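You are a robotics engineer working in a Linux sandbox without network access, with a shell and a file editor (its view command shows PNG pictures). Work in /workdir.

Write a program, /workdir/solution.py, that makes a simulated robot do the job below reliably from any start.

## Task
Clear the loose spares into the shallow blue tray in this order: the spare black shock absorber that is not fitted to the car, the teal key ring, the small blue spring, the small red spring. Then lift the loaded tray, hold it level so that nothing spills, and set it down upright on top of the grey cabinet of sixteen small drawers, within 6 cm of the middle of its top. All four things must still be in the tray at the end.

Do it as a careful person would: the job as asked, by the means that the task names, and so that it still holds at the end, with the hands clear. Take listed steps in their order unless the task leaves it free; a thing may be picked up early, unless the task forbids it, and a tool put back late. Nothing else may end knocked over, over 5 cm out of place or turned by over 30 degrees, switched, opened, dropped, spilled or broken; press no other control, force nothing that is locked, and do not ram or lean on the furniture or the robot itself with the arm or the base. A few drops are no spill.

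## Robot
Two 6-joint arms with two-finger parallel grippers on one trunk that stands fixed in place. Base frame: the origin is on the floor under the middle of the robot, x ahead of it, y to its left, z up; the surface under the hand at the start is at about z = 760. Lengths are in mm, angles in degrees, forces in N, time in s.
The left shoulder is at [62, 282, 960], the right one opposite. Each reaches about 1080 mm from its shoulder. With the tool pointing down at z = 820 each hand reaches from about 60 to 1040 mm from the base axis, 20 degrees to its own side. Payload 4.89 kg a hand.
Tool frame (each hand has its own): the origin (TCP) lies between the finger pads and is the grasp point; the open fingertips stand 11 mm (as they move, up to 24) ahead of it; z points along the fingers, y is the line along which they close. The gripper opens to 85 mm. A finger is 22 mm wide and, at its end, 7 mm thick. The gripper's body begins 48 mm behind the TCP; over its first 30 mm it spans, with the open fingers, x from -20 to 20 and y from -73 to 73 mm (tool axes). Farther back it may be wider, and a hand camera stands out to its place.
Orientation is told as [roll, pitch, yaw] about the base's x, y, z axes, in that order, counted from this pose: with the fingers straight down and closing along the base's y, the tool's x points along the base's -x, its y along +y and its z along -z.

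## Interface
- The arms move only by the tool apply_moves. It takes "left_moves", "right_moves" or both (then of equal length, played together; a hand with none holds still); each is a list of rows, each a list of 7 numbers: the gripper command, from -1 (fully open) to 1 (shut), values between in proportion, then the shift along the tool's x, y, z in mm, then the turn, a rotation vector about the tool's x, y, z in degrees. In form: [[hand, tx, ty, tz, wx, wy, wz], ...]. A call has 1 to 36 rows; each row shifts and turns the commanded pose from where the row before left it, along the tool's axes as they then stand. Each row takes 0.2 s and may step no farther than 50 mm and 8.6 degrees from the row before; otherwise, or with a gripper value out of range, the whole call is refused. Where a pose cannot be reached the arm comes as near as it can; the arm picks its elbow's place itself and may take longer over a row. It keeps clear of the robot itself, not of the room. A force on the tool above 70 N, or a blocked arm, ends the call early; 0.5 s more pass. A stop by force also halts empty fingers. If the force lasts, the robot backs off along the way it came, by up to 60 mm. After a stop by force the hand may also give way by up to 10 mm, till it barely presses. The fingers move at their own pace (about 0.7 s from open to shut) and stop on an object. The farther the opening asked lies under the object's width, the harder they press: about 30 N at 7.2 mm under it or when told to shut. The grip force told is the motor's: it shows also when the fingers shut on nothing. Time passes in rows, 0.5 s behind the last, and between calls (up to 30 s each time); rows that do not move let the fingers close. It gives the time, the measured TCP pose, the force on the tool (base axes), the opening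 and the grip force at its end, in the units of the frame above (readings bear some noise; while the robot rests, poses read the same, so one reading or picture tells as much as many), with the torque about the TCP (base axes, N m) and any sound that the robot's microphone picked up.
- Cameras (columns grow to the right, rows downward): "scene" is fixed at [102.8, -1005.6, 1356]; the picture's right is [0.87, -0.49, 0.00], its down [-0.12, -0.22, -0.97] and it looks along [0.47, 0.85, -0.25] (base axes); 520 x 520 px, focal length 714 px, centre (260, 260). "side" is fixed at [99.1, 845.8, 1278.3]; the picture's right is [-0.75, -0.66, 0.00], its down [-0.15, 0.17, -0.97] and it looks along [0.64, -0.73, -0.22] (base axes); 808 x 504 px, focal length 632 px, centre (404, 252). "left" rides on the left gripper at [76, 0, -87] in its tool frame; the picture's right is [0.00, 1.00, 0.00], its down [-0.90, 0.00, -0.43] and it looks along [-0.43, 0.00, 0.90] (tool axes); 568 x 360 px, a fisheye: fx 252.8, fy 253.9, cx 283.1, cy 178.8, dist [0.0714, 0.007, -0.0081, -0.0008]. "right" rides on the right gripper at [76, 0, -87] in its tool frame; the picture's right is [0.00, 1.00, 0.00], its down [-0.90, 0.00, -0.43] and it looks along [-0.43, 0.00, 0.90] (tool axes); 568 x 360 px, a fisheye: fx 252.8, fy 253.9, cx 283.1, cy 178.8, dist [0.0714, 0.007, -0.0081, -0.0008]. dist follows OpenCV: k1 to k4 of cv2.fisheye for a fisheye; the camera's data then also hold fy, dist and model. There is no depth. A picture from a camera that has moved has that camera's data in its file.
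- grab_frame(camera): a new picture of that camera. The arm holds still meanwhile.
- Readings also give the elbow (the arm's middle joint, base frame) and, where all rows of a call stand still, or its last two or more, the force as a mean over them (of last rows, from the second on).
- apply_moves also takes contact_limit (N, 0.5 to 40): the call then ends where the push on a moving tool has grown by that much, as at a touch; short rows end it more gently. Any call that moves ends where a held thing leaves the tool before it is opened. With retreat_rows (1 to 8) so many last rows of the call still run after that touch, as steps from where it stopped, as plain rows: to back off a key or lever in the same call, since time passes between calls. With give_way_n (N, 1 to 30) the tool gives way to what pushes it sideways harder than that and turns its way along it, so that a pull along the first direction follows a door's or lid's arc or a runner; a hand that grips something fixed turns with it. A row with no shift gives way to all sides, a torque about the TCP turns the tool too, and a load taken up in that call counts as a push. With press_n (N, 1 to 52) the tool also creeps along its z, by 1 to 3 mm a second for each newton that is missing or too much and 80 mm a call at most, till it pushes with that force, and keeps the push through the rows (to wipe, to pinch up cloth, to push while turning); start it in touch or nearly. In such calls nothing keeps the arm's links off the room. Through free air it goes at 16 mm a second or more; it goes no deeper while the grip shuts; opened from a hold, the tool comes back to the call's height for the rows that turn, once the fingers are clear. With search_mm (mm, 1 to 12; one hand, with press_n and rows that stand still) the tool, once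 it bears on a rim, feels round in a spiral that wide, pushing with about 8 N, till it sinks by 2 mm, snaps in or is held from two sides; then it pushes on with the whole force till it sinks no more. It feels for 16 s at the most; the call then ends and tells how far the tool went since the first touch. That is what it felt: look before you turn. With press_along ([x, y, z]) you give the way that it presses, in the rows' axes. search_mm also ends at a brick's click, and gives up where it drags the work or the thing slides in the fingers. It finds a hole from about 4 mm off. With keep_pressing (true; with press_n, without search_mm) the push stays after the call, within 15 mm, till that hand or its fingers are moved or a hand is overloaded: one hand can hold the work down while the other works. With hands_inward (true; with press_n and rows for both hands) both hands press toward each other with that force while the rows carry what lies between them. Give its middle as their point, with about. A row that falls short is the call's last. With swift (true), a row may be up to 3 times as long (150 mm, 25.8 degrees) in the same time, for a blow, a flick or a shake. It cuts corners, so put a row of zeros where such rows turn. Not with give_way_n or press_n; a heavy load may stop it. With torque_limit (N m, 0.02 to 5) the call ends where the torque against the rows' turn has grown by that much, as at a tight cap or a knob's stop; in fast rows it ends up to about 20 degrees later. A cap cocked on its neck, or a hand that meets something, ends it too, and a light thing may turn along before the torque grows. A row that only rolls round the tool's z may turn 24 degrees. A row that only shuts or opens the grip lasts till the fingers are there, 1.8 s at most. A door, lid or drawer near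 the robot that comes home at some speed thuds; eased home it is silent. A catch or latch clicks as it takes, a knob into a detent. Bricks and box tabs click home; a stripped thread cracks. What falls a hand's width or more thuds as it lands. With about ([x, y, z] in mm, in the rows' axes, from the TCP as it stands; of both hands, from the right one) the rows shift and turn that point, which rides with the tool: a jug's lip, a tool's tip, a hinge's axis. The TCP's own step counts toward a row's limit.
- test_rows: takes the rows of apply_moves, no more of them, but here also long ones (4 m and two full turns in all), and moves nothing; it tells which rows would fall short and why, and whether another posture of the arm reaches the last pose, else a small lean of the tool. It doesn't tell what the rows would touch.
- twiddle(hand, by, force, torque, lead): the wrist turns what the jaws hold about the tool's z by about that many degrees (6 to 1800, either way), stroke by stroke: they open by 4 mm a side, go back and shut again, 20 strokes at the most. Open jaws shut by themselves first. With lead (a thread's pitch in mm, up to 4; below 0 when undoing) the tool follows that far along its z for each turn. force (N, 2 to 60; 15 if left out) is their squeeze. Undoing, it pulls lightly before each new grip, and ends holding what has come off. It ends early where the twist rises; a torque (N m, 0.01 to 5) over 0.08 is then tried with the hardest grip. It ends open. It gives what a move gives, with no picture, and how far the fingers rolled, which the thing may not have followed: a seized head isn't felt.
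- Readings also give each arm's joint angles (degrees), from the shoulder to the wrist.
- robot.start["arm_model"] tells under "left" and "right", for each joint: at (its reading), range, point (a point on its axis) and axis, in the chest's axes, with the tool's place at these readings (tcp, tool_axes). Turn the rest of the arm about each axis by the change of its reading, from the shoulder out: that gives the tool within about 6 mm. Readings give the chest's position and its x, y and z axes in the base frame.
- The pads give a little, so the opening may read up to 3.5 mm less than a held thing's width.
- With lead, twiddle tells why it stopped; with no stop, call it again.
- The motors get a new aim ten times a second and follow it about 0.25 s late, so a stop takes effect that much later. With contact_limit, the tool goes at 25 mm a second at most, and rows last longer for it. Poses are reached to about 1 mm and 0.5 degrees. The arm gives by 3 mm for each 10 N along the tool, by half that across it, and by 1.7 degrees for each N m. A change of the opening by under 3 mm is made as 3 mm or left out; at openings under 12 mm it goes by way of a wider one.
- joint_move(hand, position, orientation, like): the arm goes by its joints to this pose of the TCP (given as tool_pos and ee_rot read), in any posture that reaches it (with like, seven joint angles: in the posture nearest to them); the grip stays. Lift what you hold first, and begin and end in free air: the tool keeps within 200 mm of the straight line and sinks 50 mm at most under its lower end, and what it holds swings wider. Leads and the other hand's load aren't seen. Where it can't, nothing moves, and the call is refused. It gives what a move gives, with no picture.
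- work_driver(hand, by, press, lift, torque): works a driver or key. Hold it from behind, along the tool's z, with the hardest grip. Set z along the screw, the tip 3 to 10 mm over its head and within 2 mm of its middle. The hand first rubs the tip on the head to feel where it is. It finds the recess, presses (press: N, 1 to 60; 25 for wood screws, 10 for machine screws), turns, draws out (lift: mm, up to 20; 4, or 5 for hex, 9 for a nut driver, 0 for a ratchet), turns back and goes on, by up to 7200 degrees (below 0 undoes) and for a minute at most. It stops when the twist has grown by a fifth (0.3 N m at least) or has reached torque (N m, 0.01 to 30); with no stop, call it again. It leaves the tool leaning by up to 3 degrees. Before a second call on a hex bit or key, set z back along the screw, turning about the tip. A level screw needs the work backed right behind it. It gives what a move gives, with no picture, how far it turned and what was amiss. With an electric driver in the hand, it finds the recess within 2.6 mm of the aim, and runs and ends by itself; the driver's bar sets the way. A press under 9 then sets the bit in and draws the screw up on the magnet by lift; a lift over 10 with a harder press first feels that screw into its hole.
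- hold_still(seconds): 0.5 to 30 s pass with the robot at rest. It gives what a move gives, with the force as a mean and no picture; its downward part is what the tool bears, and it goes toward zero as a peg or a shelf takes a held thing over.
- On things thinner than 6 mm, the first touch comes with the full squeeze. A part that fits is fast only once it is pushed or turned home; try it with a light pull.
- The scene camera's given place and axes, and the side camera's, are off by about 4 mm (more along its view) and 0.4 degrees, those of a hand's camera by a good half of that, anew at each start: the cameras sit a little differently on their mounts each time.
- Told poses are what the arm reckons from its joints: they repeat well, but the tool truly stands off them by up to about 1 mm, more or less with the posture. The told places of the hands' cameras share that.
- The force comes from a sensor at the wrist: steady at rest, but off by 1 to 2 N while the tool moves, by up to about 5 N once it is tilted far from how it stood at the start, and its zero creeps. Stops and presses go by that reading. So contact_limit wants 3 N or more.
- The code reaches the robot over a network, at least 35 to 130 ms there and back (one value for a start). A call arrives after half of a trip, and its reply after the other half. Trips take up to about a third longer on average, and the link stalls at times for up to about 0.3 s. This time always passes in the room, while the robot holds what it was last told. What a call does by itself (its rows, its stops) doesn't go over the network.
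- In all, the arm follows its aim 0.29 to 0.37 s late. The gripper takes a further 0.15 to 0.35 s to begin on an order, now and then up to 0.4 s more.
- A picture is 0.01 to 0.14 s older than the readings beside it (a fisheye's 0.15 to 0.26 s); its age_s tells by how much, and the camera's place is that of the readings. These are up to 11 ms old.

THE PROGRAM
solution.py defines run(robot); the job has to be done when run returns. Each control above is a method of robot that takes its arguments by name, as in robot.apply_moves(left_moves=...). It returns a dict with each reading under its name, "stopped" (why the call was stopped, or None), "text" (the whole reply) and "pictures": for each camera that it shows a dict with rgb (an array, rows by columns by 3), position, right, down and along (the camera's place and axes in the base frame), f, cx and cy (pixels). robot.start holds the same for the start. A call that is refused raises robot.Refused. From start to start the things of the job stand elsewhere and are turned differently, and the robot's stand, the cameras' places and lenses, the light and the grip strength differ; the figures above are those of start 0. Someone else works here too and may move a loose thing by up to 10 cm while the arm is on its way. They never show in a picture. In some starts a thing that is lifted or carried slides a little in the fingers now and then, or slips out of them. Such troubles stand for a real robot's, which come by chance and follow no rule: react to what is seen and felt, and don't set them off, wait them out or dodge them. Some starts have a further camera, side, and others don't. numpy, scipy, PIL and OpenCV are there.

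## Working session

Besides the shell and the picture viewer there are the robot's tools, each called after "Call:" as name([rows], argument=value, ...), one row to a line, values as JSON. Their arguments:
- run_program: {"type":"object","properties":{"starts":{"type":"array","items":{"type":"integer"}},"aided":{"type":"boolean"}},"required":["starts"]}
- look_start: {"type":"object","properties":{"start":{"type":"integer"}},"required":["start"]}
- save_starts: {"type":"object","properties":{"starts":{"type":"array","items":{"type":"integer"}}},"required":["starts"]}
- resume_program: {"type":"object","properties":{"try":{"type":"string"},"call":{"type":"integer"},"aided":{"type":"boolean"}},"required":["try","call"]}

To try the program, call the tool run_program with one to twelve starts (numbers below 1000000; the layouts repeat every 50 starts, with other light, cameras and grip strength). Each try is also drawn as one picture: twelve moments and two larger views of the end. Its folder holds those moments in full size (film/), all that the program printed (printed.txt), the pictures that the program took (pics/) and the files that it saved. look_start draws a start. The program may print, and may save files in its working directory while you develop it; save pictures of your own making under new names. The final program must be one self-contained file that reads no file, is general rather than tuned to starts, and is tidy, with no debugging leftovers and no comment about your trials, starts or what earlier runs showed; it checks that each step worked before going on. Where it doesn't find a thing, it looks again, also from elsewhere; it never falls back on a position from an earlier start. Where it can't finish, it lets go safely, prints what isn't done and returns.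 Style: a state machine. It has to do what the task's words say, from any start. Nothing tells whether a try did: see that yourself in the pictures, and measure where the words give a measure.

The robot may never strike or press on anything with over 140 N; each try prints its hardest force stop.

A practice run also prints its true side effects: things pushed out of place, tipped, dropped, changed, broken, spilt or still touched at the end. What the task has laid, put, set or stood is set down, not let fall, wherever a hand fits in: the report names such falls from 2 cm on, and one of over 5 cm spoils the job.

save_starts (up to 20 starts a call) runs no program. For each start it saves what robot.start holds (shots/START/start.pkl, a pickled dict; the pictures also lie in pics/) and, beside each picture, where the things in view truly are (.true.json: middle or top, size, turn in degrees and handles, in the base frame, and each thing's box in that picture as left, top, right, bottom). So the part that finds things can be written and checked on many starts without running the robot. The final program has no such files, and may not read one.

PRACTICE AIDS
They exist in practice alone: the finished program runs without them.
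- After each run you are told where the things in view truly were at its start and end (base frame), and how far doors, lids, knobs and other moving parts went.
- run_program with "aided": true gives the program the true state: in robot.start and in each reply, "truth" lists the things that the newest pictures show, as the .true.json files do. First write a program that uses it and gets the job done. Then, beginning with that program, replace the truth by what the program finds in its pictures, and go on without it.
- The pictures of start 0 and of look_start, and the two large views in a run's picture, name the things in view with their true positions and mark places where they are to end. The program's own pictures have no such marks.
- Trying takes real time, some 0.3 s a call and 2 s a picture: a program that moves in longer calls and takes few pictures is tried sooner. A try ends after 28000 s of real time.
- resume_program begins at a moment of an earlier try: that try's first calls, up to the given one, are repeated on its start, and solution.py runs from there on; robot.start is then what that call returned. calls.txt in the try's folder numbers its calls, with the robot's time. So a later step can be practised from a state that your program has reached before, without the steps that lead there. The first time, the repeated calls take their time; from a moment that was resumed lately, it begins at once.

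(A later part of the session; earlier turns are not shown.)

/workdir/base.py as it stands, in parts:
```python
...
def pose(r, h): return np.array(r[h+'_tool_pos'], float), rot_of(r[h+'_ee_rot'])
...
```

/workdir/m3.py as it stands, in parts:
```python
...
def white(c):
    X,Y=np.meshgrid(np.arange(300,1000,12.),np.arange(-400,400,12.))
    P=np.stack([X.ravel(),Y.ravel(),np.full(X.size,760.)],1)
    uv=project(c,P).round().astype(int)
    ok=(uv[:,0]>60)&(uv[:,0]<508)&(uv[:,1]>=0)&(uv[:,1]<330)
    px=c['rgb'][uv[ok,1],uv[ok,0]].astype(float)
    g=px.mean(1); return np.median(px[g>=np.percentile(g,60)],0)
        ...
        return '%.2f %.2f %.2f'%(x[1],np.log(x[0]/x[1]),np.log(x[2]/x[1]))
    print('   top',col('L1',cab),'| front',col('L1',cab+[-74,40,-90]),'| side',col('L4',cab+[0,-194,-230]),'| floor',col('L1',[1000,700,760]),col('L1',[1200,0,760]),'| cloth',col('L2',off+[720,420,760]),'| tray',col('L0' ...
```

```bash
cd /workdir; mkdir -p src; cat > src/a_geometry.py <<'E'
"""Clear four spares into the blue tray and set the tray on the drawer cabinet.

Everything is found with the two hand cameras. Lengths are mm, angles degrees,
all in the base frame unless a name says otherwise. The job itself is the state
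machine in class Job at the end of this file.
"""
from dataclasses import dataclass, replace
from itertools import product

import cv2
import numpy as np
from scipy import ndimage
from scipy.optimize import least_squares
from scipy.spatial import ConvexHull, cKDTree
from scipy.spatial.transform import Rotation

BENCH_Z = 760.0
UP = np.array([0.0, 0.0, 1.0])
FINGERS_DOWN = np.diag([-1.0, 1.0, -1.0])
FULL_OPENING = 85.0
CABINET_SIZE = np.array([148.0, 388.0, 300.0])
TRAY_SIZE = np.array([100.0, 75.0, 20.0])
TRAY_WALL = 2.5
TRAY_FLOOR = 2.5


# ---------------------------------------------------------------- geometry

def unit(vector):
    return vector / np.maximum(np.linalg.norm(vector, axis=-1, keepdims=True), 1e-9)


def turned(axis, degrees):
    """The rotation matrix of a turn about an axis."""
    return Rotation.from_rotvec(np.radians(degrees) * np.asarray(axis, float)).as_matrix()


def heading(vector):
    return float(np.degrees(np.arctan2(vector[1], vector[0])))


def wrapped(degrees, period=360.0):
    return (degrees + period / 2) % period - period / 2


@dataclass(frozen=True)
class Pose:
    """A frame: its origin, and its axes as the columns of a matrix."""
    at: np.ndarray
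    axes: np.ndarray

    @staticmethod
    def level(at, yaw=0.0):
        return Pose(np.array(at, float), turned(UP, yaw))

    @staticmethod
    def tool(at, yaw=0.0, pitch=0.0, roll=0.0):
        """Fingers down; pitch swings their tips toward the yaw, roll to its left."""
        lean = turned([0, 1, 0], -pitch) @ turned([1, 0, 0], roll)
        return Pose(np.array(at, float), turned(UP, yaw) @ lean @ FINGERS_DOWN)

    @property
    def yaw(self):
        return heading(self.axes[:, 0])

    def __matmul__(self, other):
        return Pose(self.outward(other.at), self.axes @ other.axes)

    def inverse(self):
        return Pose(-self.at @ self.axes, self.axes.T)

    def outward(self, points):
        """Points of this frame, in the frame around it."""
        return np.asarray(points, float) @ self.axes.T + self.at

    def inward(self, points):
        return (np.asarray(points, float) - self.at) @ self.axes

    def shifted(self, shift):
        return Pose(self.at + shift, self.axes)

    def turn_to(self, other):
        """The rotation vector, in this frame's axes, that leads to the other's."""
        return Rotation.from_matrix(self.axes.T @ other.axes).as_rotvec(degrees=True)

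    def steps_to(self, other, step, turn):
        """Evenly spaced poses up to the other one, which is the last of them."""
        shift, spin = other.at - self.at, self.turn_to(other)
        count = int(max(np.linalg.norm(shift) / step, np.linalg.norm(spin) / turn)) + 1
        parts = np.arange(1, count + 1)[:, None] / count
        spins = Rotation.from_rotvec(parts * spin, degrees=True).as_matrix()
        return [Pose(self.at + part * shift, self.axes @ s) for part, s in zip(parts, spins)]


def box_corners(xs, ys, zs):
    return np.array(list(product(xs, ys, zs)), float)


def rounded_rectangle(length, width, radius, z):
    angles = np.radians([0, 30, 60, 90])
    quarter = (np.array([length / 2 - radius, width / 2 - radius])
               + radius * np.column_stack([np.cos(angles), np.sin(angles)]))
    return np.array([[sx * x, sy * y, z] for sx, sy in product((1, -1), repeat=2)
                     for x, y in quarter])


def box_distance(points, pose, size):
    """Signed distance to a box that stands on the origin of the pose."""
    beyond = np.abs(pose.inward(points) - [0, 0, size[2] / 2]) - np.asarray(size) / 2
    return (np.linalg.norm(np.maximum(beyond, 0), axis=-1)
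            + np.minimum(beyond.max(axis=-1), 0))


def fingertip_depth(opening):
    """How far ahead of the TCP the fingertips stand: they swing on a parallel linkage."""
    return np.sqrt(57.15 ** 2 - (opening / 2 - 6.2) ** 2) - 33.1


def finger_pad(opening, side):
    tip = fingertip_depth(opening)
    return box_corners((-11, 11), side * (opening / 2 + np.array([0, 7])), (tip, tip - 37))


def hand_parts(opening):
    """Convex pieces of the gripper that show in its own camera, in the tool frame."""
    tip, half = fingertip_depth(opening), opening / 2
    parts = [box_corners((-20, 20), (-40, 40), (-54, -75))]
    for side in (1, -1):
        knuckle = box_corners((-20, 20), side * (half + np.array([0, 26])), (tip - 42, tip - 52))
        parts += [finger_pad(opening, side),
                  box_corners((-9, 9), side * (half + np.array([4, 14])), (tip - 4, tip - 42)),
                  np.vstack([knuckle, box_corners((-20, 20), (side * 5, side * 70), (-75,))])]
    return parts


TRAY_SHAPE = np.vstack([rounded_rectangle(*TRAY_SIZE[:2], 9.0, TRAY_SIZE[2]),
                        rounded_rectangle(*TRAY_SIZE[:2] - 1, 9.0, 1.0)])
CABINET_SHAPE = box_corners((-0.5, 0.5), (-0.5, 0.5), (0, 1)) * CABINET_SIZE
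E
cat > src/b_view.py <<'E'


# ---------------------------------------------------------------- pictures

def ramp(values, zero, one):
    return np.clip((values - zero) / (one - zero), 0, 1)


def sample(image, pixels, outside=0.0):
    """Bilinear samples of an image at pixel positions (..., 2)."""
    return ndimage.map_coordinates(image, [pixels[..., 1], pixels[..., 0]], order=1, cval=outside)


class View:
    """One picture of a hand's fisheye camera, balanced so that the bench is white."""

    def __init__(self, picture, tool, opening, mount_error, white=None):
        self.tool, self.opening = tool, opening
        self.told_origin = np.array(picture["position"], float)
        self.origin = self.told_origin + tool.axes @ mount_error
        self.axes = np.array([picture["right"], picture["down"], picture["along"]], float)
        self.focal = np.array([picture["f"], picture.get("fy", picture["f"])])
        self.centre = np.array([picture["cx"], picture["cy"]])
        self.distortion = np.append(np.array(picture["dist"])[::-1], 1.0)
        rgb = cv2.GaussianBlur(picture["rgb"].astype(np.float32), (0, 0), 0.6)
        self.shape = rgb.shape[:2]
        self.open = self._open_mask(mount_error)
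        self.white = self._bench_colour(rgb, white)
        red, green, blue = np.moveaxis(rgb / self.white + 0.02, 2, 0).astype(np.float32)
        self.light = (red + green + blue) / 3
        self.red, self.blue = np.log(red / green), np.log(blue / green)

    def _open_mask(self, mount_error):
        """Pixels that show the room, not the hand or the lens's rim."""
        mask = np.zeros(self.shape, np.uint8)
        cv2.circle(mask, tuple(self.centre.astype(int).tolist()), int(1.12 * self.focal[0]), 1, -1)
        for part in hand_parts(self.opening):
            corners = self.tool.outward(part)
            first, second, along = self.outline(corners)
            pixels = self.project(corners[first] + along * (corners[second] - corners[first]))
            cv2.fillPoly(mask, [pixels.round().astype(np.int32)], 0)
        margin = 7 if mount_error.any() else 15
        return cv2.erode(mask, np.ones((margin, margin), np.uint8)) > 0

    def _bench_colour(self, rgb, known):
        ground = np.stack(np.meshgrid(np.arange(300, 1000, 8.0), np.arange(-400, 400, 8.0),
                                      [BENCH_Z]), -1).reshape(-1, 3)
        columns, rows = self.project(ground[self.shows(ground)]).astype(int).T
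        colours = rgb[rows, columns]
        if known is not None:
            ratio = colours / known
            level = ratio.mean(axis=1)
            colours = colours[(np.ptp(ratio, axis=1) < 0.15 * level) & (level > 0.7)]
            if len(colours) < 200:
                return known
        level = colours.mean(axis=1)
        return np.median(colours[level >= np.median(level)], axis=0)

    def project(self, points):
        local = (points - self.origin) @ self.axes.T
        off_axis = np.hypot(local[..., 0], local[..., 1]) + 1e-9
        angle = np.minimum(np.arctan2(off_axis, local[..., 2]), 1.5)
        radius = angle * np.polyval(self.distortion, angle * angle)
        return self.centre + self.focal * local[..., :2] * (radius / off_axis)[..., None]

    def rays(self, pixels):
        plane = (np.asarray(pixels, float) - self.centre) / self.focal
        angle = radius = np.linalg.norm(plane, axis=-1, keepdims=True) + 1e-9
        for _ in range(8):
            angle = radius / np.polyval(self.distortion, angle * angle)
        return np.concatenate([plane / radius * np.sin(angle), np.cos(angle)], -1) @ self.axes

    def on_plane(self, pixels, z):
        rays = self.rays(pixels)
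        return self.origin + rays * (z - self.origin[2]) / np.minimum(rays[..., 2:], -1e-3)

    def lookup(self, image, points):
        """An image's nearest pixels at these points; zero outside the picture."""
        pixels = self.project(points).round().astype(int) + 1
        return np.pad(image, 1)[np.clip(pixels[..., 1], 0, self.shape[0] + 1),
                                np.clip(pixels[..., 0], 0, self.shape[1] + 1)]

    def shows(self, points):
        return self.lookup(self.open, points)

    def outline(self, corners, spacing=0.012):
        """Points round a convex body's silhouette, as (corner, next corner, part of the way)."""
        rays = unit(corners - self.origin)
        middle = unit(rays.mean(axis=0))
        across = unit(np.cross(self.axes[1], middle))
        flat = rays @ np.array([across, np.cross(middle, across)]).T
        hull = ConvexHull(flat / np.maximum(rays @ middle, 0.05)[:, None]).vertices
        first, second, along = [], [], []
        for a, b in zip(hull, np.roll(hull, -1)):
            count = int(np.linalg.norm(rays[a] - rays[b]) / spacing) + 1
            first += [a] * count
            second += [b] * count
            along += list((np.arange(count) + 0.5) / count)
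        return np.array(first), np.array(second), np.array(along)[:, None]

    def silhouette(self, corners):
        first, second, along = self.outline(corners)
        pixels = self.project(corners[first] + along * (corners[second] - corners[first]))
        mask = np.zeros(self.shape, np.uint8)
        return cv2.fillPoly(mask, [pixels.round().astype(np.int32)], 1) > 0


def fit_outline(layers, body, values, reaches, stiffness=None):
    """Adjust values until the silhouette of body(values) lies on the edges in the layers.

    A layer is (view, image, usable): the image is high inside the body and low around it.
    Returns the values and the share of the usable outline that was found where it belongs.
    """
    values = start = np.array(values, float)
    stiffness = np.zeros(len(values)) if stiffness is None else np.array(stiffness)
    share = 0.0
    for reach in reaches:
        offsets = np.arange(-reach - 1.5, reach + 1.6, 0.5)
        corners, matches, total = body(values), [], 0
        for view, image, usable in layers:
            first, second, along = view.outline(corners)
            edge = corners[second] - corners[first]
            pixels = view.project(corners[first] + along * edge)
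            tangent = unit(view.project(corners[first] + (along + 0.01) * edge) - pixels)
            normal = tangent[:, ::-1] * [1, -1]
            line = pixels[:, None] + offsets[:, None] * normal[:, None]
            profile = sample(image, line)
            fall = np.maximum(profile[:, :-6] - profile[:, 6:], 0)
            near_peak = np.abs(np.arange(fall.shape[1]) - fall.argmax(axis=1)[:, None]) <= 4
            weight = (fall * near_peak) ** 3 + 1e-12
            offset = weight @ offsets[3:-3] / weight.sum(axis=1)
            seen = sample(usable.astype(np.float32), line).min(axis=1) > 0.99
            good = seen & (fall.max(axis=1) > 0.25)
            total += seen.sum()
            matches.append((view, first[good], second[good], along[good], normal[good],
                            (pixels + offset[:, None] * normal)[good]))

        def misses(trial):
            c = body(trial)
            return np.concatenate([((v.project(c[a] + t * (c[b] - c[a])) - target) * n).sum(axis=1)
                                   for v, a, b, t, n, target in matches])

        if len(misses(values)) < 12:
            return values, 0.0
        values = least_squares(lambda v: np.append(misses(v), stiffness * (v - start)), values,
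                               loss="cauchy", f_scale=max(1.0, reach / 4), x_scale=1.0,
                               diff_step=None, max_nfev=12).x
        share = (np.abs(misses(values)) < 2.0).sum() / total
    return values, share


def measure_mount_error(views):
    """Where the camera truly sits on its hand, from the fingertips in views with open jaws."""
    view = views[0]
    darkness = 1 - np.percentile([np.minimum(v.light, 0.7) for v in views], 80, axis=0) / 0.7
    tips = np.zeros(view.shape, np.uint8)
    pads = [view.tool.outward(finger_pad(view.opening, side)) for side in (1, -1)]
    for pad in pads:
        inner_tip = view.project(pad[[0, 4]].mean(axis=0))
        cv2.circle(tips, tuple(inner_tip.astype(int).tolist()), 36, 1, -1)
    shifts = []
    for pad in pads:
        shift, share = fit_outline([(view, darkness, tips)],
                                   lambda s: pad - view.tool.axes @ s, np.zeros(3), (8, 4, 3),
                                   stiffness=(0.05, 0.05, 0.05))
        shifts.append((shift, share))
    return shifts
E
cat > dev.py <<'E'
import glob,pickle,sys,time
src=''.join(open(f).read() for f in sorted(glob.glob('/workdir/src/*.py')))
exec(compile(src,'solution','exec'))
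np.set_printoptions(precision=2,suppress=True,linewidth=200)
def rpose(r,h): return Pose(np.array(r[h+'_tool_pos'],float),Rotation.from_euler('xyz',r[h+'_ee_rot'],degrees=True).as_matrix()@FINGERS_DOWN)
def load_survey(d,mount=None):
    L=pickle.load(open(d+'/log.pkl','rb'));V={};T={};w={}
    for tag,h,p,r,truth in L:
        v=View(p,rpose(r,h),r[h+'_gripper_width'],np.zeros(3) if mount is None else mount[h],w.get(h)); w.setdefault(h,v.white); v.rgb=p['rgb']; v.hand=h
        V[tag if tag!='park' else 'P'+h[0]]=v
        for t in truth:
            T[t['name']+(str(t['centre']) if 'spring' in t['name'] else '')]=t
    return V,T
E
cat > t1.py <<'E'
from dev import *
out=[]
for d in sorted(glob.glob('runs/004_*'))[:4]:
    V,T=load_survey(d)
    for h in('left','right'):
        vs=[v for v in V.values() if v.hand==h]
        print(d,h,measure_mount_error(vs))
    v=vs[0]
    im=(np.clip(np.percentile([x.light for x in vs],80,axis=0),0,1)**0.7*255).astype(np.uint8)
    im=cv2.cvtColor(cv2.resize(im,None,fx=2,fy=2),cv2.COLOR_GRAY2BGR)
    for part in hand_parts(v.opening):
        c=v.tool.outward(part);a,b,t=v.outline(c);px=v.project(c[a]+t*(c[b]-c[a]))
        for p in px: cv2.circle(im,tuple((p*2+0.5).round().astype(int).tolist()),1,(0,0,255),-1)
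    out.append(im[380:])
cv2.imwrite('v/a.png',np.vstack(out[:2]))
E
python3 t1.py
```

```text
runs/004_start1 left [(array([ 2.72, -3.02, -2.32]), np.float64(0.9032258064516129)), (array([ 5.53,  2.96, -5.31]), np.float64(0.84375))]
runs/004_start1 right [(array([ 31.58, -17.34, -40.64]), np.float64(0.875)), (array([ 31.23,  16.69, -38.63]), np.float64(0.8709677419354839))]
runs/004_start10 left [(array([ 1.03, -2.39, -5.84]), np.float64(0.7941176470588235)), (array([ 27.64,  17.44, -38.76]), np.float64(0.8787878787878788))]
runs/004_start10 right [(array([ 27.88, -16.29, -36.27]), np.float64(0.875)), (array([ 11.11,   5.43, -15.98]), np.float64(0.6176470588235294))]
runs/004_start11 left [(array([ 1.5 , -0.67, -1.93]), np.float64(0.696969696969697)), (array([ 29.72,  17.71, -34.82]), np.float64(0.8666666666666667))]
runs/004_start11 right [(array([ 32.07, -16.58, -41.86]), np.float64(0.8787878787878788)), (array([ 30.41,  15.85, -39.99]), np.float64(0.9090909090909091))]
runs/004_start13 left [(array([ 25.  , -12.9 , -25.52]), np.float64(0.8571428571428571)), (array([ 27.06,  18.52, -28.6 ]), np.float64(0.8518518518518519))]
runs/004_start13 right [(array([ 30.46, -15.53, -40.27]), np.float64(0.9090909090909091)), (array([ 29.71,  15.41, -39.59]), np.float64(0.8823529411764706))]
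```

View /workdir/v/a.png

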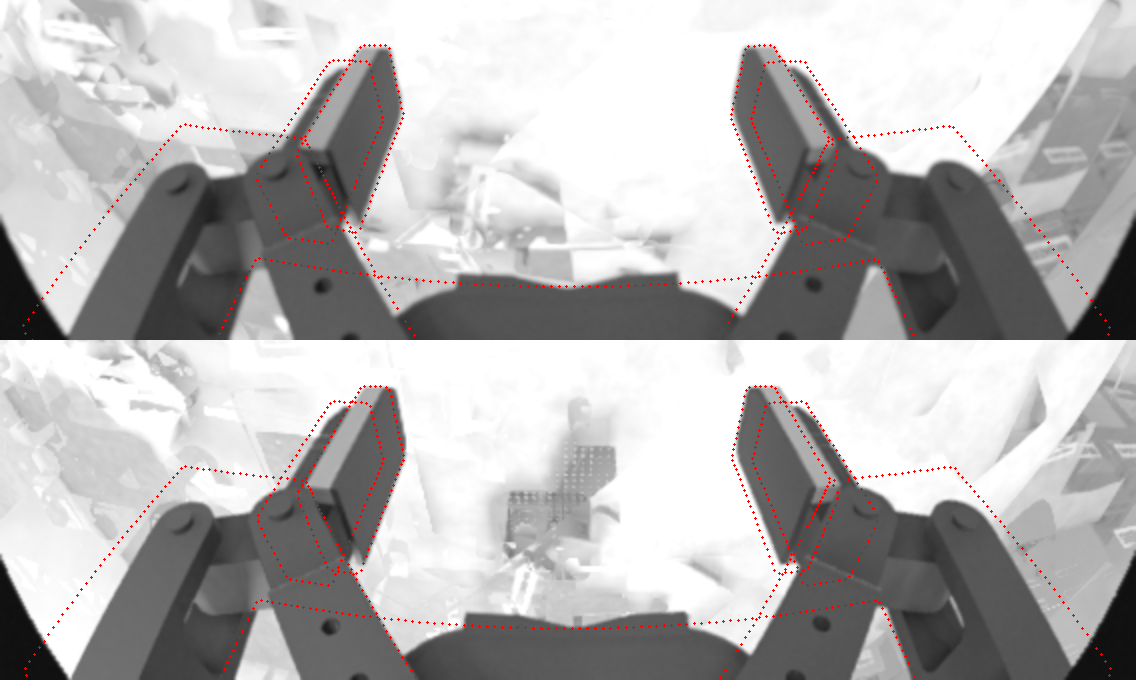

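```bash
cd /workdir; python3 - <<'E'
s=open('src/b_view.py').read()
s=s[:s.index('def fit_outline')]
s+='''def match_edges(view, image, usable, corners, reach):
    """Look for the edge across each point of a silhouette; also count the points looked at."""
    offsets = np.arange(-reach - 1.5, reach + 1.6, 0.5)
    first, second, along = view.outline(corners)
    edge = corners[second] - corners[first]
    pixels = view.project(corners[first] + along * edge)
    tangent = unit(view.project(corners[first] + (along + 0.01) * edge) - pixels)
    normal = tangent[:, ::-1] * [1, -1]
    line = pixels[:, None] + offsets[:, None] * normal[:, None]
    profile = sample(image, line)
    fall = np.maximum(profile[:, :-6] - profile[:, 6:], 0)
    near_peak = np.abs(np.arange(fall.shape[1]) - fall.argmax(axis=1)[:, None]) <= 4
    weight = (fall * near_peak) ** 3 + 1e-12
    found = pixels + (weight @ offsets[3:-3] / weight.sum(axis=1))[:, None] * normal
    seen = sample(usable.astype(np.float32), line).min(axis=1) > 0.99
    good = seen & (fall.max(axis=1) > 0.25)
    return [part[good] for part in (first, second, along, normal, found)], seen.sum()


def fit_outline(layers, values, reaches, stiffness=0.0):
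    """Adjust values until silhouettes lie on the edges of their images.

    A layer is (view, image, usable, body): body(values) gives the corners of a convex body,
    and the image is high inside it and low around it. Returns the values and the share of
    the usable outline that was found where it belongs.
    """
    start = np.array(values, float)
    change, share = np.zeros(len(start)), 0.0
    for reach in reaches:
        matches, counts = zip(*[match_edges(view, image, usable, body(start + change), reach)
                                for view, image, usable, body in layers])

        def misses(trial):
            parts = []
            for (view, _, _, body), (first, second, along, normal, found) in zip(layers, matches):
                corners = body(start + trial)
                pixels = view.project(corners[first] + along * (corners[second] - corners[first]))
                parts.append(((pixels - found) * normal).sum(axis=1))
            return np.concatenate(parts)

        if len(misses(change)) < 12:
            return start + change, 0.0
        change = least_squares(lambda c: np.append(misses(c), np.multiply(stiffness, c)), change,
                               loss="cauchy", f_scale=max(1.0, reach / 4), max_nfev=15).x
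        share = (np.abs(misses(change)) < 2.0).sum() / sum(counts)
    return start + change, share


def measure_mount_error(views):
    """How far the camera sits off its told place, from the fingertips in open-jawed views."""
    view = views[0]
    darkness = 1 - np.percentile([np.minimum(v.light, 0.7) for v in views], 80, axis=0) / 0.7
    layers = []
    for side in (1, -1):
        pad = view.tool.outward(finger_pad(view.opening, side))
        column, row = view.project(pad[[0, 4]].mean(axis=0)).astype(int).tolist()
        tip = np.zeros(view.shape, np.uint8)
        cv2.rectangle(tip, (column - 30 * side, row - 40), (column + 14 * side, row + 45), 1, -1)
        layers.append((view, darkness, tip, lambda s, pad=pad: pad - view.tool.axes @ s))
    shift, share = fit_outline(layers, np.zeros(3), (7, 4, 3), stiffness=0.3)
    told = [v.tool.inward(v.origin) for v in views]
    return shift + told[0] - np.mean(told, axis=0) if share > 0.6 else np.zeros(3)
'''
s=s.replace("box_corners((-20, 20), (-40, 40), (-54, -75))","box_corners((-20, 20), (-40, 40), (-54, -75))")
open('src/b_view.py','w').write(s)
s=open('src/a_geometry.py').read()
s=s.replace("(-40, 40), (-54, -75)","(-40, 40), (-51, -75)")
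open('src/a_geometry.py','w').write(s)
E
cat > src/c_find.py <<'E'


# ---------------------------------------------------------------- the cabinet

def cabinet_grey(view):
    return (ramp(np.abs(view.red + 0.03), 0.16, 0.08) * ramp(view.blue, -0.2, -0.08)
            * ramp(view.blue, 0.22, 0.12) * ramp(view.light, 0.1, 0.2)
            * ramp(view.light, 0.85, 0.62)).astype(np.float32)


def find_cabinet(views):
    """The cabinet's pose (origin under its middle, x from front to back), or None."""
    greys = [cabinet_grey(view) for view in views]

    def corners(values):
        return Pose.level([values[0], values[1], BENCH_Z], values[2]).outward(CABINET_SHAPE)

    def overlap(values):
        total = 0.0
        for view, gain in zip(views, gains):
            c = corners(values)
            first, second, along = view.outline(c, spacing=0.15)
            pixels = view.project(c[first] + along * (c[second] - c[first])) / 4
            mask = cv2.fillPoly(np.zeros(gain.shape, np.uint8), [pixels.astype(np.int32)], 1)
            total += gain[mask > 0].sum()
        return total

    gains = [((grey - 0.45) * view.open)[2::4, 2::4] for view, grey in zip(views, greys)]
    best = max(product(range(700, 1200, 40), range(-400, 640, 40), (0,)), key=overlap)
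    for step in (20, 10, 5):
        best = max((np.add(best, np.multiply(move, (step, step, step / 3)))
                    for move in product((-2, -1, 0, 1, 2), repeat=3)), key=overlap)
    layers = [(view, grey, view.open, corners) for view, grey in zip(views, greys)]
    (x, y, yaw), share = fit_outline(layers, best, (8, 5, 3, 3))
    return Pose.level([x, y, BENCH_Z], yaw) if share > 0.55 else None
E
cat > t1.py <<'E'
from dev import *
M={}
for d in sorted(glob.glob('runs/004_*')):
    V,T=load_survey(d)
    m={h:measure_mount_error([v for v in V.values() if v.hand==h]) for h in('left','right')}
    M[d]=m
    t=time.time();c0=find_cabinet([V['L0'],V['L1']]);t=time.time()-t
    V,T=load_survey(d,m)
    c=find_cabinet([V['L0'],V['L1']])
    top=np.array(T['small parts cabinet top']['top'])-[0,0,300]
    print(d,m,c0.at-top,c.at-top,round(c.yaw,2),round(t,1))
pickle.dump(M,open('mounts.pkl','wb'))
E
python3 t1.py
```

```text
Traceback (most recent call last):
  File "/workdir/t1.py", line 11, in <module>
    print(d,m,c0.at-top,c.at-top,round(c.yaw,2),round(t,1))
              ^^^^^
AttributeError: 'NoneType' object has no attribute 'at'
```

```bash
cd /workdir; cat > t2.py <<'E'
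from dev import *
out=[]
for d in ['runs/004_start1','runs/004_start13']:
    V,T=load_survey(d)
    top=np.array(T['small parts cabinet top']['top'])-[0,0,300]
    row=[]
    for k in('L0','L1'):
        v=V[k];im=cv2.cvtColor((cabinet_grey(v)*255).astype(np.uint8),cv2.COLOR_GRAY2BGR); im[~v.open]//=3
        c=Pose.level(top).outward(CABINET_SHAPE);a,b,t=v.outline(c);px=v.project(c[a]+t*(c[b]-c[a]))
        for p in px: cv2.circle(im,tuple(p.round().astype(int).tolist()),0,(0,0,255),-1)
        row.append(im)
    out.append(np.hstack(row))
    f=lambda x:Pose.level([x[0],x[1],760],x[2]).outward(CABINET_SHAPE)
    print(fit_outline([(V[k],cabinet_grey(V[k]),V[k].open,f) for k in('L0','L1')],[top[0]+5,top[1]+5,1],(8,5,3,3)),top)
cv2.imwrite('v/a.png',np.vstack(out))
E
python3 t2.py
```

```text
(array([970.58, 260.75,   2.99]), np.float64(0.43537414965986393)) [985. 265. 760.]
(array([990.24, 226.6 ,  -0.7 ]), np.float64(0.4912891986062718)) [985. 215. 760.]
```

View /workdir/v/a.png

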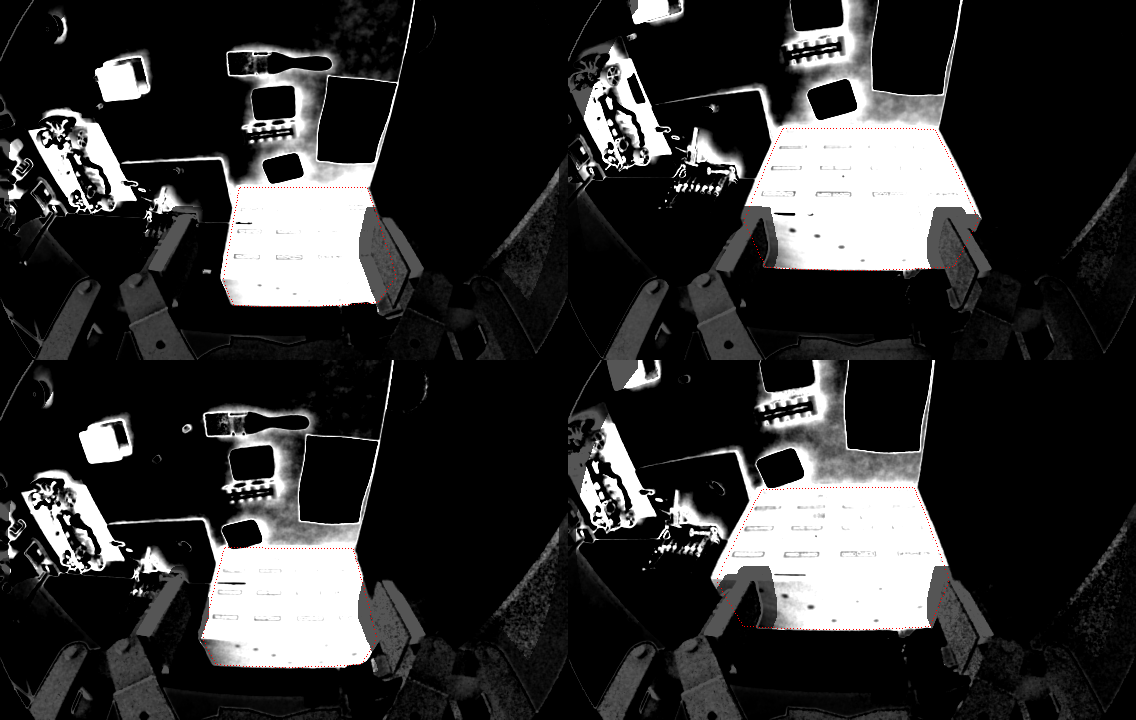

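```bash
cd /workdir; cat > t2.py <<'E'
from dev import *
def edge_im(view):
    neutral=(ramp(np.abs(view.red + 0.03), 0.16, 0.08) * ramp(view.blue, -0.26, -0.06)* ramp(view.blue, 0.22, 0.12))
    return (neutral*ramp(view.light,1.0,0.25)*1.5).astype(np.float32)
for d in sorted(glob.glob('runs/004_*')):
    V,T=load_survey(d)
    m={h:measure_mount_error([v for v in V.values() if v.hand==h]) for h in('left','right')}
    V,T=load_survey(d,m)
    top=np.array(T['small parts cabinet top']['top'])-[0,0,300]
    f=lambda x:Pose.level([x[0],x[1],760],x[2]).outward(CABINET_SHAPE/CABINET_SIZE*x[3:6])
    x,s=fit_outline([(V[k],edge_im(V[k]),V[k].open,f) for k in('L0','L1','L2','L3','L4','L5')],[top[0],top[1],0,160,400,300],(5,3,3))
    f=lambda x:Pose.level([x[0],x[1],760],x[2]).outward(CABINET_SHAPE/CABINET_SIZE*[160,400,300])
    x2,s2=fit_outline([(V[k],edge_im(V[k]),V[k].open,f) for k in('L0','L1')],[top[0]-10,top[1]+5,2],(8,5,3,3))
    print(m,x-[top[0],top[1],0,0,0,0],round(s,2),x2-[top[0],top[1],0],round(s2,2))
E
python3 t2.py
```

```text
{'left': array([-2.07, -0.75,  2.39]), 'right': array([-2.38,  0.03, -0.07])} [ -0.32  -1.81  -0.04 158.42 397.3  298.06] 0.89 [-0.63 -0.66 -0.36] 0.95
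{'left': array([-4.4 ,  0.39,  0.08]), 'right': array([-1.7 , -0.82, -0.79])} [ -1.19  -0.72   0.17 158.47 397.29 296.93] 0.89 [-2.9   0.08 -0.6 ] 0.92
{'left': array([-2.21,  1.04,  1.9 ]), 'right': array([-1.04,  0.06, -2.33])} [ -0.98  -1.14   0.08 159.09 397.33 297.42] 0.92 [-2.69  0.39  0.02] 0.95
{'left': array([-4.06,  1.52,  6.69]), 'right': array([-0.72,  0.19, -2.66])} [ -1.14  -0.87   0.11 156.44 397.88 299.25] 0.88 [-0.27  0.12  0.33] 0.96
{'left': array([ 0.27,  1.75, -0.58]), 'right': array([-2.01,  1.08,  3.83])} [  0.38  -0.35  -0.07 158.37 399.44 299.07] 0.97 [-0.19 -0.34  0.18] 0.99
{'left': array([-1.65,  0.59,  2.57]), 'right': array([ 0.52, -0.9 ,  0.84])} [ -2.14  -2.11   0.04 158.67 397.93 298.37] 0.89 [-2.17 -1.72 -0.31] 0.93
{'left': array([-0.92, -2.9 ,  3.31]), 'right': array([-2.95, -0.8 ,  2.24])} [ -1.21  -0.86   0.09 157.25 398.51 297.01] 0.92 [-2.93  0.9  -0.16] 0.88
{'left': array([ 1.09, -1.47, -1.85]), 'right': array([ 0.47, -0.35, -0.52])} [ -1.22  -0.71  -0.01 158.48 399.44 297.19] 0.94 [-2.62  0.01 -0.11] 0.98
```

```bash
cd /workdir; python3 - <<'E'
s=open('src/a_geometry.py').read()
s=s.replace("[148.0, 388.0, 300.0]","[160.0, 400.0, 300.0]")
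open('src/a_geometry.py','w').write(s)
s=open('src/b_view.py').read()
s=s.replace("""        self.red, self.blue = np.log(red / green), np.log(blue / green)
""","""        self.red, self.blue = np.log(red / green), np.log(blue / green)
        self.blue_over_red = blue - red
""")
s=s.replace("        self.told_origin = np.array(picture[\"position\"], float)\n        self.origin = self.told_origin + tool.axes @ mount_error","        self.origin = np.array(picture[\"position\"], float) + tool.axes @ mount_error")
open('src/b_view.py','w').write(s)
E
cat > src/c_find.py <<'E'


# ---------------------------------------------------------------- the cabinet and the tray

def neutral(view):
    """How surely a pixel has the hue of the bench, which the grey cabinet shares."""
    return (ramp(np.abs(view.red + 0.02), 0.17, 0.09)
            * ramp(view.blue, -0.26, -0.06) * ramp(view.blue, 0.22, 0.12))


def find_cabinet(views):
    """The cabinet's pose (origin under its middle, x from front to back), or None."""
    gains = [((neutral(view) * ramp(view.light, 0.1, 0.2) * ramp(view.light, 0.8, 0.6) - 0.45)
              * view.open)[2::4, 2::4] for view in views]

    def body(values):
        return Pose.level([values[0], values[1], BENCH_Z], values[2]).outward(CABINET_SHAPE)

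    def grey_covered(values):
        total = 0.0
        for view, gain in zip(views, gains):
            pixels = (view.contour(body(values), spacing=0.15) / 4).astype(np.int32)
            total += gain[cv2.fillPoly(np.zeros(gain.shape, np.uint8), [pixels], 1) > 0].sum()
        return total

    best = max(product(range(700, 1200, 40), range(-400, 640, 40), (0,)), key=grey_covered)
    for step in (16, 6):
        best = max((np.add(best, np.multiply(move, (step, step, step / 3)))
                    for move in product((-2, -1, 0, 1, 2), repeat=3)), key=grey_covered)
    layers = [(view, 1.5 * neutral(view) * ramp(view.light, 1.0, 0.25), view.open, body)
              for view in views]
    (x, y, yaw), share = fit_outline(layers, best, (10, 6, 4, 3, 3))
    return Pose.level([x, y, BENCH_Z], yaw) if share > 0.6 else None


def ground_grid(low, high, step, z):
    xs, ys = np.arange(low[0], high[0], step), np.arange(low[1], high[1], step)
    return np.stack(np.meshgrid(xs, ys, [z], indexing="ij"), -1)[:, :, 0]


def best_match(images, templates, step, reach, yaws):
    """The score, grid index and yaw at which weighted regions best fit gridded images.

    templates(x, y) gives one weight array for each image, in the thing's own axes.
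    """
    offsets = np.arange(-int(reach / step), int(reach / step) + 1) * step
    x, y = np.meshgrid(offsets, offsets, indexing="ij")
    best = (-np.inf, None, None)
    for yaw in yaws:
        cos, sin = np.cos(np.radians(yaw)), np.sin(np.radians(yaw))
        scores = sum(cv2.filter2D(image.astype(np.float32), -1, weights.astype(np.float32),
                                  borderType=cv2.BORDER_CONSTANT)
                     for image, weights in zip(images, templates(cos * x + sin * y,
                                                                 cos * y - sin * x)))
        if scores.max() > best[0]:
            best = (scores.max(), np.unravel_index(scores.argmax(), scores.shape), yaw)
    return best


def tray_blue(view):
    return ramp(view.blue, 0.26, 0.36) * ramp(view.red, -0.15, -0.3) * (view.light > 0.12)


def fit_tray(views, guess, free=(0, 1, 5), reaches=(12, 8, 5, 3, 3)):
    """Refine a tray pose on its outline; free lists which of x, y, z and the turns may change."""
    def moved(values):
        change = np.zeros(6)
        change[list(free)] = values
        spin = Rotation.from_rotvec(change[3:], degrees=True).as_matrix()
        return guess @ Pose(change[:3], spin)

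    layers = [(view, np.clip(view.blue_over_red / 0.3, 0, 1.5), view.open,
               lambda values: moved(values).outward(TRAY_SHAPE)) for view in views]
    values, share = fit_outline(layers, np.zeros(len(free)), reaches, stiffness=0.02)
    return moved(values) if share > 0.6 else None


def find_tray(views, low, high, z=BENCH_Z):
    """The pose of the tray (origin under its middle, x along it) standing at z, or None."""
    def template(x, y):
        beyond = np.maximum(np.abs(x) - TRAY_SIZE[0] / 2, np.abs(y) - TRAY_SIZE[1] / 2)
        inside, around = beyond < 0, (beyond > 4) & (beyond < 16)
        return [inside / inside.sum() - around / around.sum()]

    grid = ground_grid(low, high, 3.0, z + 12)
    shown = sum(view.shows(grid) for view in views)
    blue = sum(view.lookup(tray_blue(view) * view.open, grid) for view in views)
    score, index, yaw = best_match([blue / np.maximum(shown, 1)], template, 3.0, 90,
                                   range(0, 180, 6))
    if score < 0.35:
        return None
    guess = Pose.level([*grid[index][:2], z], yaw)
    views = [view for view in views if view.lookup(tray_blue(view) * view.open,
                                                   guess.outward(TRAY_SHAPE * 0.8)).mean() > 0.4]
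    return fit_tray(views, guess) if views else None


# ---------------------------------------------------------------- the spares

@dataclass(frozen=True)
class Spare:
    """A loose part. Its frame has x along its length when it lies."""
    name: str
    kind: str
    length: float
    width: float
    height: float
    tint: object
    spread: tuple


SHOCK = Spare("shock absorber", "shock", 62, 18, 16,
              lambda v: np.minimum(v.red + v.blue, 2.5 * v.blue + 0.1) / 2 * (v.light < 0.6),
              (2.0, 8.5, 4.0, 15.0))
KEY_RING = Spare("key ring", "fob", 44, 17, 7,
                 lambda v: (-v.red - 2.5 * np.abs(v.blue + 0.06)) * v.light / 1.5,
                 (2.0, 7.0, 4.0, 13.0))
BLUE_SPRING = Spare("blue spring", "spring", 24, 14, 14,
                    lambda v: (v.blue + 0.8 * np.minimum(v.red, 0) - 2 * np.maximum(v.red, 0)),
                    (2.5, 7.0, 3.5, 10.0))
RED_SPRING = Spare("red spring", "spring", 24, 14, 14,
                   lambda v: 0.7 * (v.red - 1.2 * np.abs(v.blue)),
                   (2.5, 7.0, 3.5, 10.0))
SPARES = (SHOCK, KEY_RING, BLUE_SPRING, RED_SPRING)


@dataclass
class Sighting:
    """A patch of a spare's colour in one view."""
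    view: View
    ray: np.ndarray
    covariance: np.ndarray
    yaw: float
    score: float

    def at_height(self, z):
        return self.view.origin + self.ray * (z - self.view.origin[2]) / self.ray[2]

    def miss(self, point):
        return np.linalg.norm(np.cross(point - self.view.origin, self.ray))


def sightings(view, spare, z):
    """Patches that have the spare's colour and size if they lie at about this height."""
    tint = np.maximum(spare.tint(view), 0) * view.open * (view.light > 0.07)
    smooth = cv2.GaussianBlur(tint.astype(np.float32), (0, 0), 1.0)
    scale = view.focal[0] / max(view.origin[2] - z, 100)
    gap = 2 * int(1.5 * scale) + 1
    mask = cv2.morphologyEx((smooth > 0.05).astype(np.uint8), cv2.MORPH_CLOSE,
                            np.ones((gap, gap), np.uint8))
    labels, _ = ndimage.label(mask)
    plain = neutral(view) * (view.light > 0.45)
    found = []
    for label, (rows, columns) in enumerate(ndimage.find_objects(labels), 1):
        pad = int(4 + 4 * scale)
        window = (slice(max(rows.start - pad, 0), rows.stop + pad),
                  slice(max(columns.start - pad, 0), columns.stop + pad))
        patch = labels[window] == label
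        if not 12 <= patch.sum() <= 20000 or smooth[window][patch].max() < 0.075:
            continue
        distance = ndimage.distance_transform_edt(~patch)
        if not view.open[window][distance < 2].all():
            continue
        weights = tint[window][patch] + 1e-6
        rays = view.rays(np.argwhere(patch)[:, ::-1] + [window[1].start, window[0].start])
        ray = unit(weights @ rays)
        if ray[2] > -0.35:
            continue
        reach = (z - view.origin[2]) / ray[2]
        covariance = np.cov(rays.T * reach, aweights=weights)
        thin, long = np.sqrt(np.linalg.eigvalsh(covariance)[1:])
        if not (spare.spread[0] < thin < spare.spread[1]
                and spare.spread[2] < long < spare.spread[3]):
            continue
        ground = rays[:, :2] / rays[:, 2:]
        yaw = heading(np.linalg.eigh(np.cov(ground.T, aweights=weights))[1][:, 1])
        around = (distance > 2) & (distance <= pad) & view.open[window]
        sighting = Sighting(view, ray, covariance, yaw, plain[window][around].mean())
        if spare.kind == "shock":
            sighting = match_shock(sighting, z)
        if sighting.score > 0.3:
            found.append(sighting)
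    return found


def match_shock(sighting, z):
    """Refine a purple patch on the shock absorber's shape: dark cap, wine-red body, blue coil."""
    def template(x, y):
        def mean_of(near, far, inner, outer):
            region = (ramp(np.abs(x - (near + far) / 2), (far - near + 1) / 2, (far - near - 1) / 2)
                      * ramp(np.abs(y), outer + 0.5, outer - 0.5) * (np.abs(y) >= inner))
            return region / region.sum()
        dark = (mean_of(-24, 14, 0, 8.5) - 0.7 * mean_of(-24, 12, 9.5, 15)
                - 0.15 * mean_of(-32, -25, 6, 12) - 0.15 * mean_of(-38, -32, 0, 8))
        return [0.7 * dark, 0.5 * (mean_of(-13, 14, 0, 7) - mean_of(-24, -14, 0, 8))]

    view, middle = sighting.view, sighting.at_height(z)
    grid = ground_grid(middle - 48, middle + 48, 1.0, z)
    pixels = view.project(grid)
    images = [sample(ramp(view.light, 0.75, 0.35), pixels, 0.5),
              sample(ramp(SHOCK.tint(view), 0.04, 0.16), pixels)]
    yaw = best_match(images, template, 1.0, 40, range(0, 360, 12))[2]
    score, index, yaw = best_match(images, template, 1.0, 40, range(yaw - 10, yaw + 11, 2))
    return replace(sighting, ray=unit(grid[index] - view.origin), yaw=yaw, score=score)


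def meet(group, z, trust=0.02):
    """The point nearest to the rays of some sightings, drawn lightly toward the height z."""
    matrix, vector = trust * np.outer(UP, UP), trust * z * UP
    for sighting in group:
        across = np.eye(3) - np.outer(sighting.ray, sighting.ray)
        matrix, vector = matrix + across, vector + across @ sighting.view.origin
    return np.linalg.solve(matrix, vector)


def candidates(views, spare, z):
    """Places that several views agree on, the best first, as (score, point, sightings)."""
    pool = [sighting for view in views for sighting in sightings(view, spare, z)]
    found = []
    while pool:
        groups = []
        for seed, lift in product(pool, (-8, 0, 8, 16)):
            point = seed.at_height(z + lift)
            group = [s for s in pool if s.miss(point) < 7]
            groups.append((sum(s.score for s in group), group))
        score, group = max(groups, key=lambda entry: entry[0])
        pool = [s for s in pool if not any(s is member for member in group)]
        found.append((score, meet(group, z), group))
    return found
E
python3 - <<'E'
s=open('/workdir/src/b_view.py').read()
old=s[s.index("    def silhouette(self"):s.index("def match_edges")]
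s=s.replace(old,'''    def contour(self, corners, spacing=0.012):
        first, second, along = self.outline(corners, spacing)
        return self.project(corners[first] + along * (corners[second] - corners[first]))


''')
s=s.replace('''            corners = self.tool.outward(part)
            first, second, along = self.outline(corners)
            pixels = self.project(corners[first] + along * (corners[second] - corners[first]))
            cv2.fillPoly(mask, [pixels.round().astype(np.int32)], 0)
''','''            cv2.fillPoly(mask, [self.contour(self.tool.outward(part)).round().astype(np.int32)], 0)
''')
s=s.replace("cv2.erode(mask, np.ones((margin, margin), np.uint8)) > 0","cv2.erode(mask, np.ones((margin, margin), np.uint8), borderValue=0) > 0")
open('/workdir/src/b_view.py','w').write(s)
E
cat > t1.py <<'E'
from dev import *
for d in sorted(glob.glob('runs/004_*')):
    V,T=load_survey(d)
    m={h:measure_mount_error([v for v in V.values() if v.hand==h]) for h in('left','right')}
    V,T=load_survey(d,m)
    t=time.time()
    c=find_cabinet([V['L0'],V['L1']])
    top=np.array(T['small parts cabinet top']['top'])-[0,0,300]
    vs=[v for k,v in V.items() if k not in('Pl','Pr','L0','L1')]
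    tr=find_tray(vs,(250,-550),(1100,550))
    print(d,'cab',c.at-top,round(c.yaw,2),'tray',tr.at-T['parts tray']['centre'],round(wrapped(tr.yaw-T['parts tray']['yaw'],180),1),round(time.time()-t,1))
    for sp in SPARES:
        t=time.time()
        C=candidates(vs,sp,775)
        tt=[x for k,x in T.items() if k.startswith({'shock':'shock abs','fob':'key','spring':'shock spr'}[sp.kind])]
        x=min(tt,key=lambda x:np.linalg.norm(x['centre']-C[0][1]))
        print('   ',sp.name,C[0][1]-x['centre'],'%.1f/%d'%(C[0][0],len(C[0][2])),[int(wrapped(s.yaw-x['yaw'],180)) for s in C[0][2]] if sp.kind!='spring' else '','others',[('%.1f/%d'%(c[0],len(c[2])),*(c[1]-top+[985,315,760]).astype(int).tolist()) for c in C[1:3]],round(time.time()-t,1))
E
python3 t1.py
```

```text
runs/004_start1 cab [-0.62 -0.94  0.  ] -0.33 tray [  0.69  -1.49 -10.  ] -0.2 0.6
    shock absorber [-4.94  2.03  3.21] 2.7/3 [-8, -8, -14] others [('1.4/2', 706, -403, 776), ('1.2/2', 681, -444, 786)] 1.7
    key ring [ 2.78 -6.6  -0.46] 4.8/5 [-6, -11, -12, -11, -12] others [] 0.0
    blue spring [ 0.66 -0.83 -1.29] 6.8/7  others [('0.7/1', 834, -475, 774), ('0.7/1', 833, -515, 775)] 0.1
    red spring [ 0.64  0.13 -0.27] 3.6/4  others [('1.3/2', 878, -224, 786)] 0.0
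runs/004_start10 cab [-2.9 -0.   0. ] -0.54 tray [  0.39  -0.8  -10.  ] 0.6 0.6
    shock absorber [-1.2   1.92 -0.17] 2.8/3 [-6, -10, -14] others [('1.2/2', 1098, -95, 792), ('0.9/2', 706, -477, 776)] 2.5
    key ring [4.56 2.22 1.23] 1.8/2 [-9, -7] others [] 0.0
    blue spring [ 0.04  0.21 -1.59] 7.0/7  others [('0.7/1', 819, -459, 774)] 0.0
    red spring [ 0.71  0.51 -1.95] 4.0/4  others [('1.3/2', 882, -226, 785), ('0.9/1', 992, -202, 774)] 0.0
runs/004_start11 cab [-2.62  0.24  0.  ] 0.04 tray [ -0.13  -0.17 -10.  ] 0.4 0.6
    shock absorber [-3.78  2.86  2.38] 3.6/4 [-6, -12, -6, -10] others [('1.8/3', 682, -372, 798), ('0.7/1', 424, -278, 774)] 2.7
    key ring [-5.62 -5.25 -0.48] 4.7/5 [-12, -12, -9, -10, -9] others [] 0.0
    blue spring [-0.44 -0.64  1.15] 4.0/4  others [('0.4/1', 797, -464, 775), ('0.4/1', 842, -407, 774)] 0.0
    red spring [-1.2  -0.64  1.32] 6.5/7  others [('2.0/3', 879, -224, 785)] 0.0
runs/004_start13 cab [-0.21 -0.06  0.  ] 0.34 tray [  1.14  -1.22 -10.  ] -0.9 0.6
    shock absorber [-4.04  1.72  1.69] 2.7/3 [-12, -4, -8] others [('2.1/3', 699, -410, 781), ('0.7/1', 680, -440, 775)] 1.7
    key ring [ 2.86  4.99 -0.45] 3.8/4 [-12, -12, -10, -9] others [] 0.0
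    blue spring [ 0.59 -0.88 -1.51] 5.0/5  others [('0.6/1', 978, -451, 775), ('0.4/1', 1000, -525, 775)] 0.0
    red spring [ 0.05 -0.73 -1.54] 4.0/4  others [('0.7/1', 890, -218, 774)] 0.0
runs/004_start16 cab [-0.2  -0.34  0.  ] 0.2 tray [  0.55  -0.76 -10.  ] -0.6 0.6
    shock absorber [-4.65  2.77  4.1 ] 2.7/3 [-12, -2, -10] others [('2.0/3', 701, -409, 784), ('1.4/2', 681, -445, 779)] 1.9
    key ring [-1.58  6.59  1.05] 3.8/4 [-6, -13, -10, -12] others [] 0.0
    blue spring [ 0.82 -0.65 -0.77] 6.0/6  others [('0.7/1', 836, -532, 775), ('0.6/1', 716, -746, 774)] 0.0
    red spring [ 0.4  -1.12  0.09] 3.0/3  others [('1.8/3', 877, -224, 787), ('0.6/1', 806, -359, 775)] 0.0
runs/004_start19 cab [-2.21 -1.79  0.  ] -0.25 tray [ -1.87  -0.11 -10.  ] -0.1 0.6
    shock absorber [-3.24  2.05  2.46] 3.7/4 [-6, -16, -8, -14] others [('1.5/2', 1017, -145, 801), ('1.1/2', 676, -433, 793)] 2.5
    key ring [ 6.74 -1.51 -1.72] 5.7/6 [-11, -10, -9, -5, -13, -11] others [] 0.0
    blue spring [-1.05 -0.78  2.77] 4.3/5  others [('0.6/1', 819, -461, 774), ('0.4/1', 721, -470, 774)] 0.0
    red spring [-0.41 -0.53 -1.06] 6.0/6  others [('1.2/2', 882, -226, 783), ('0.9/1', 992, -205, 775)] 0.0
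runs/004_start3 cab [-2.85  0.59  0.  ] -0.15 tray [  0.18  -1.49 -10.  ] 0.3 0.6
    shock absorber [-3.02  2.31  1.41] 3.6/4 [-6, -12, -6, -10] others [('1.2/2', 682, -444, 784), ('1.1/2', 682, -373, 799)] 3.1
    key ring [ 3.83 -5.11  0.35] 3.8/4 [-12, -9, -12, -14] others [] 0.0
    blue spring [-0.16  0.   -1.44] 5.0/5  others [('0.6/1', 870, -511, 775), ('0.4/1', 584, -81, 775)] 0.1
    red spring [-0.03  0.93 -1.93] 4.0/4  others [('0.7/1', 887, -230, 774)] 0.0
runs/004_start8 cab [-2.62  0.02  0.  ] -0.11 tray [ -0.62   0.19 -10.  ] -0.2 0.6
    shock absorber [-2.66  3.35  1.  ] 3.6/4 [-6, -14, -6, -8] others [('2.1/3', 699, -408, 782), ('1.1/2', 965, -458, 779)] 2.8
    key ring [ 1.47  6.3  -0.39] 4.6/5 [-7, -12, -12, -9, -9] others [] 0.0
    blue spring [-0.75 -0.27 -0.04] 6.0/6  others [('0.7/1', 740, -424, 774), ('0.7/1', 818, -519, 775)] 0.1
    red spring [-1.68  0.52 -0.51] 6.9/7  others [('0.6/1', 887, -226, 774)] 0.0
```

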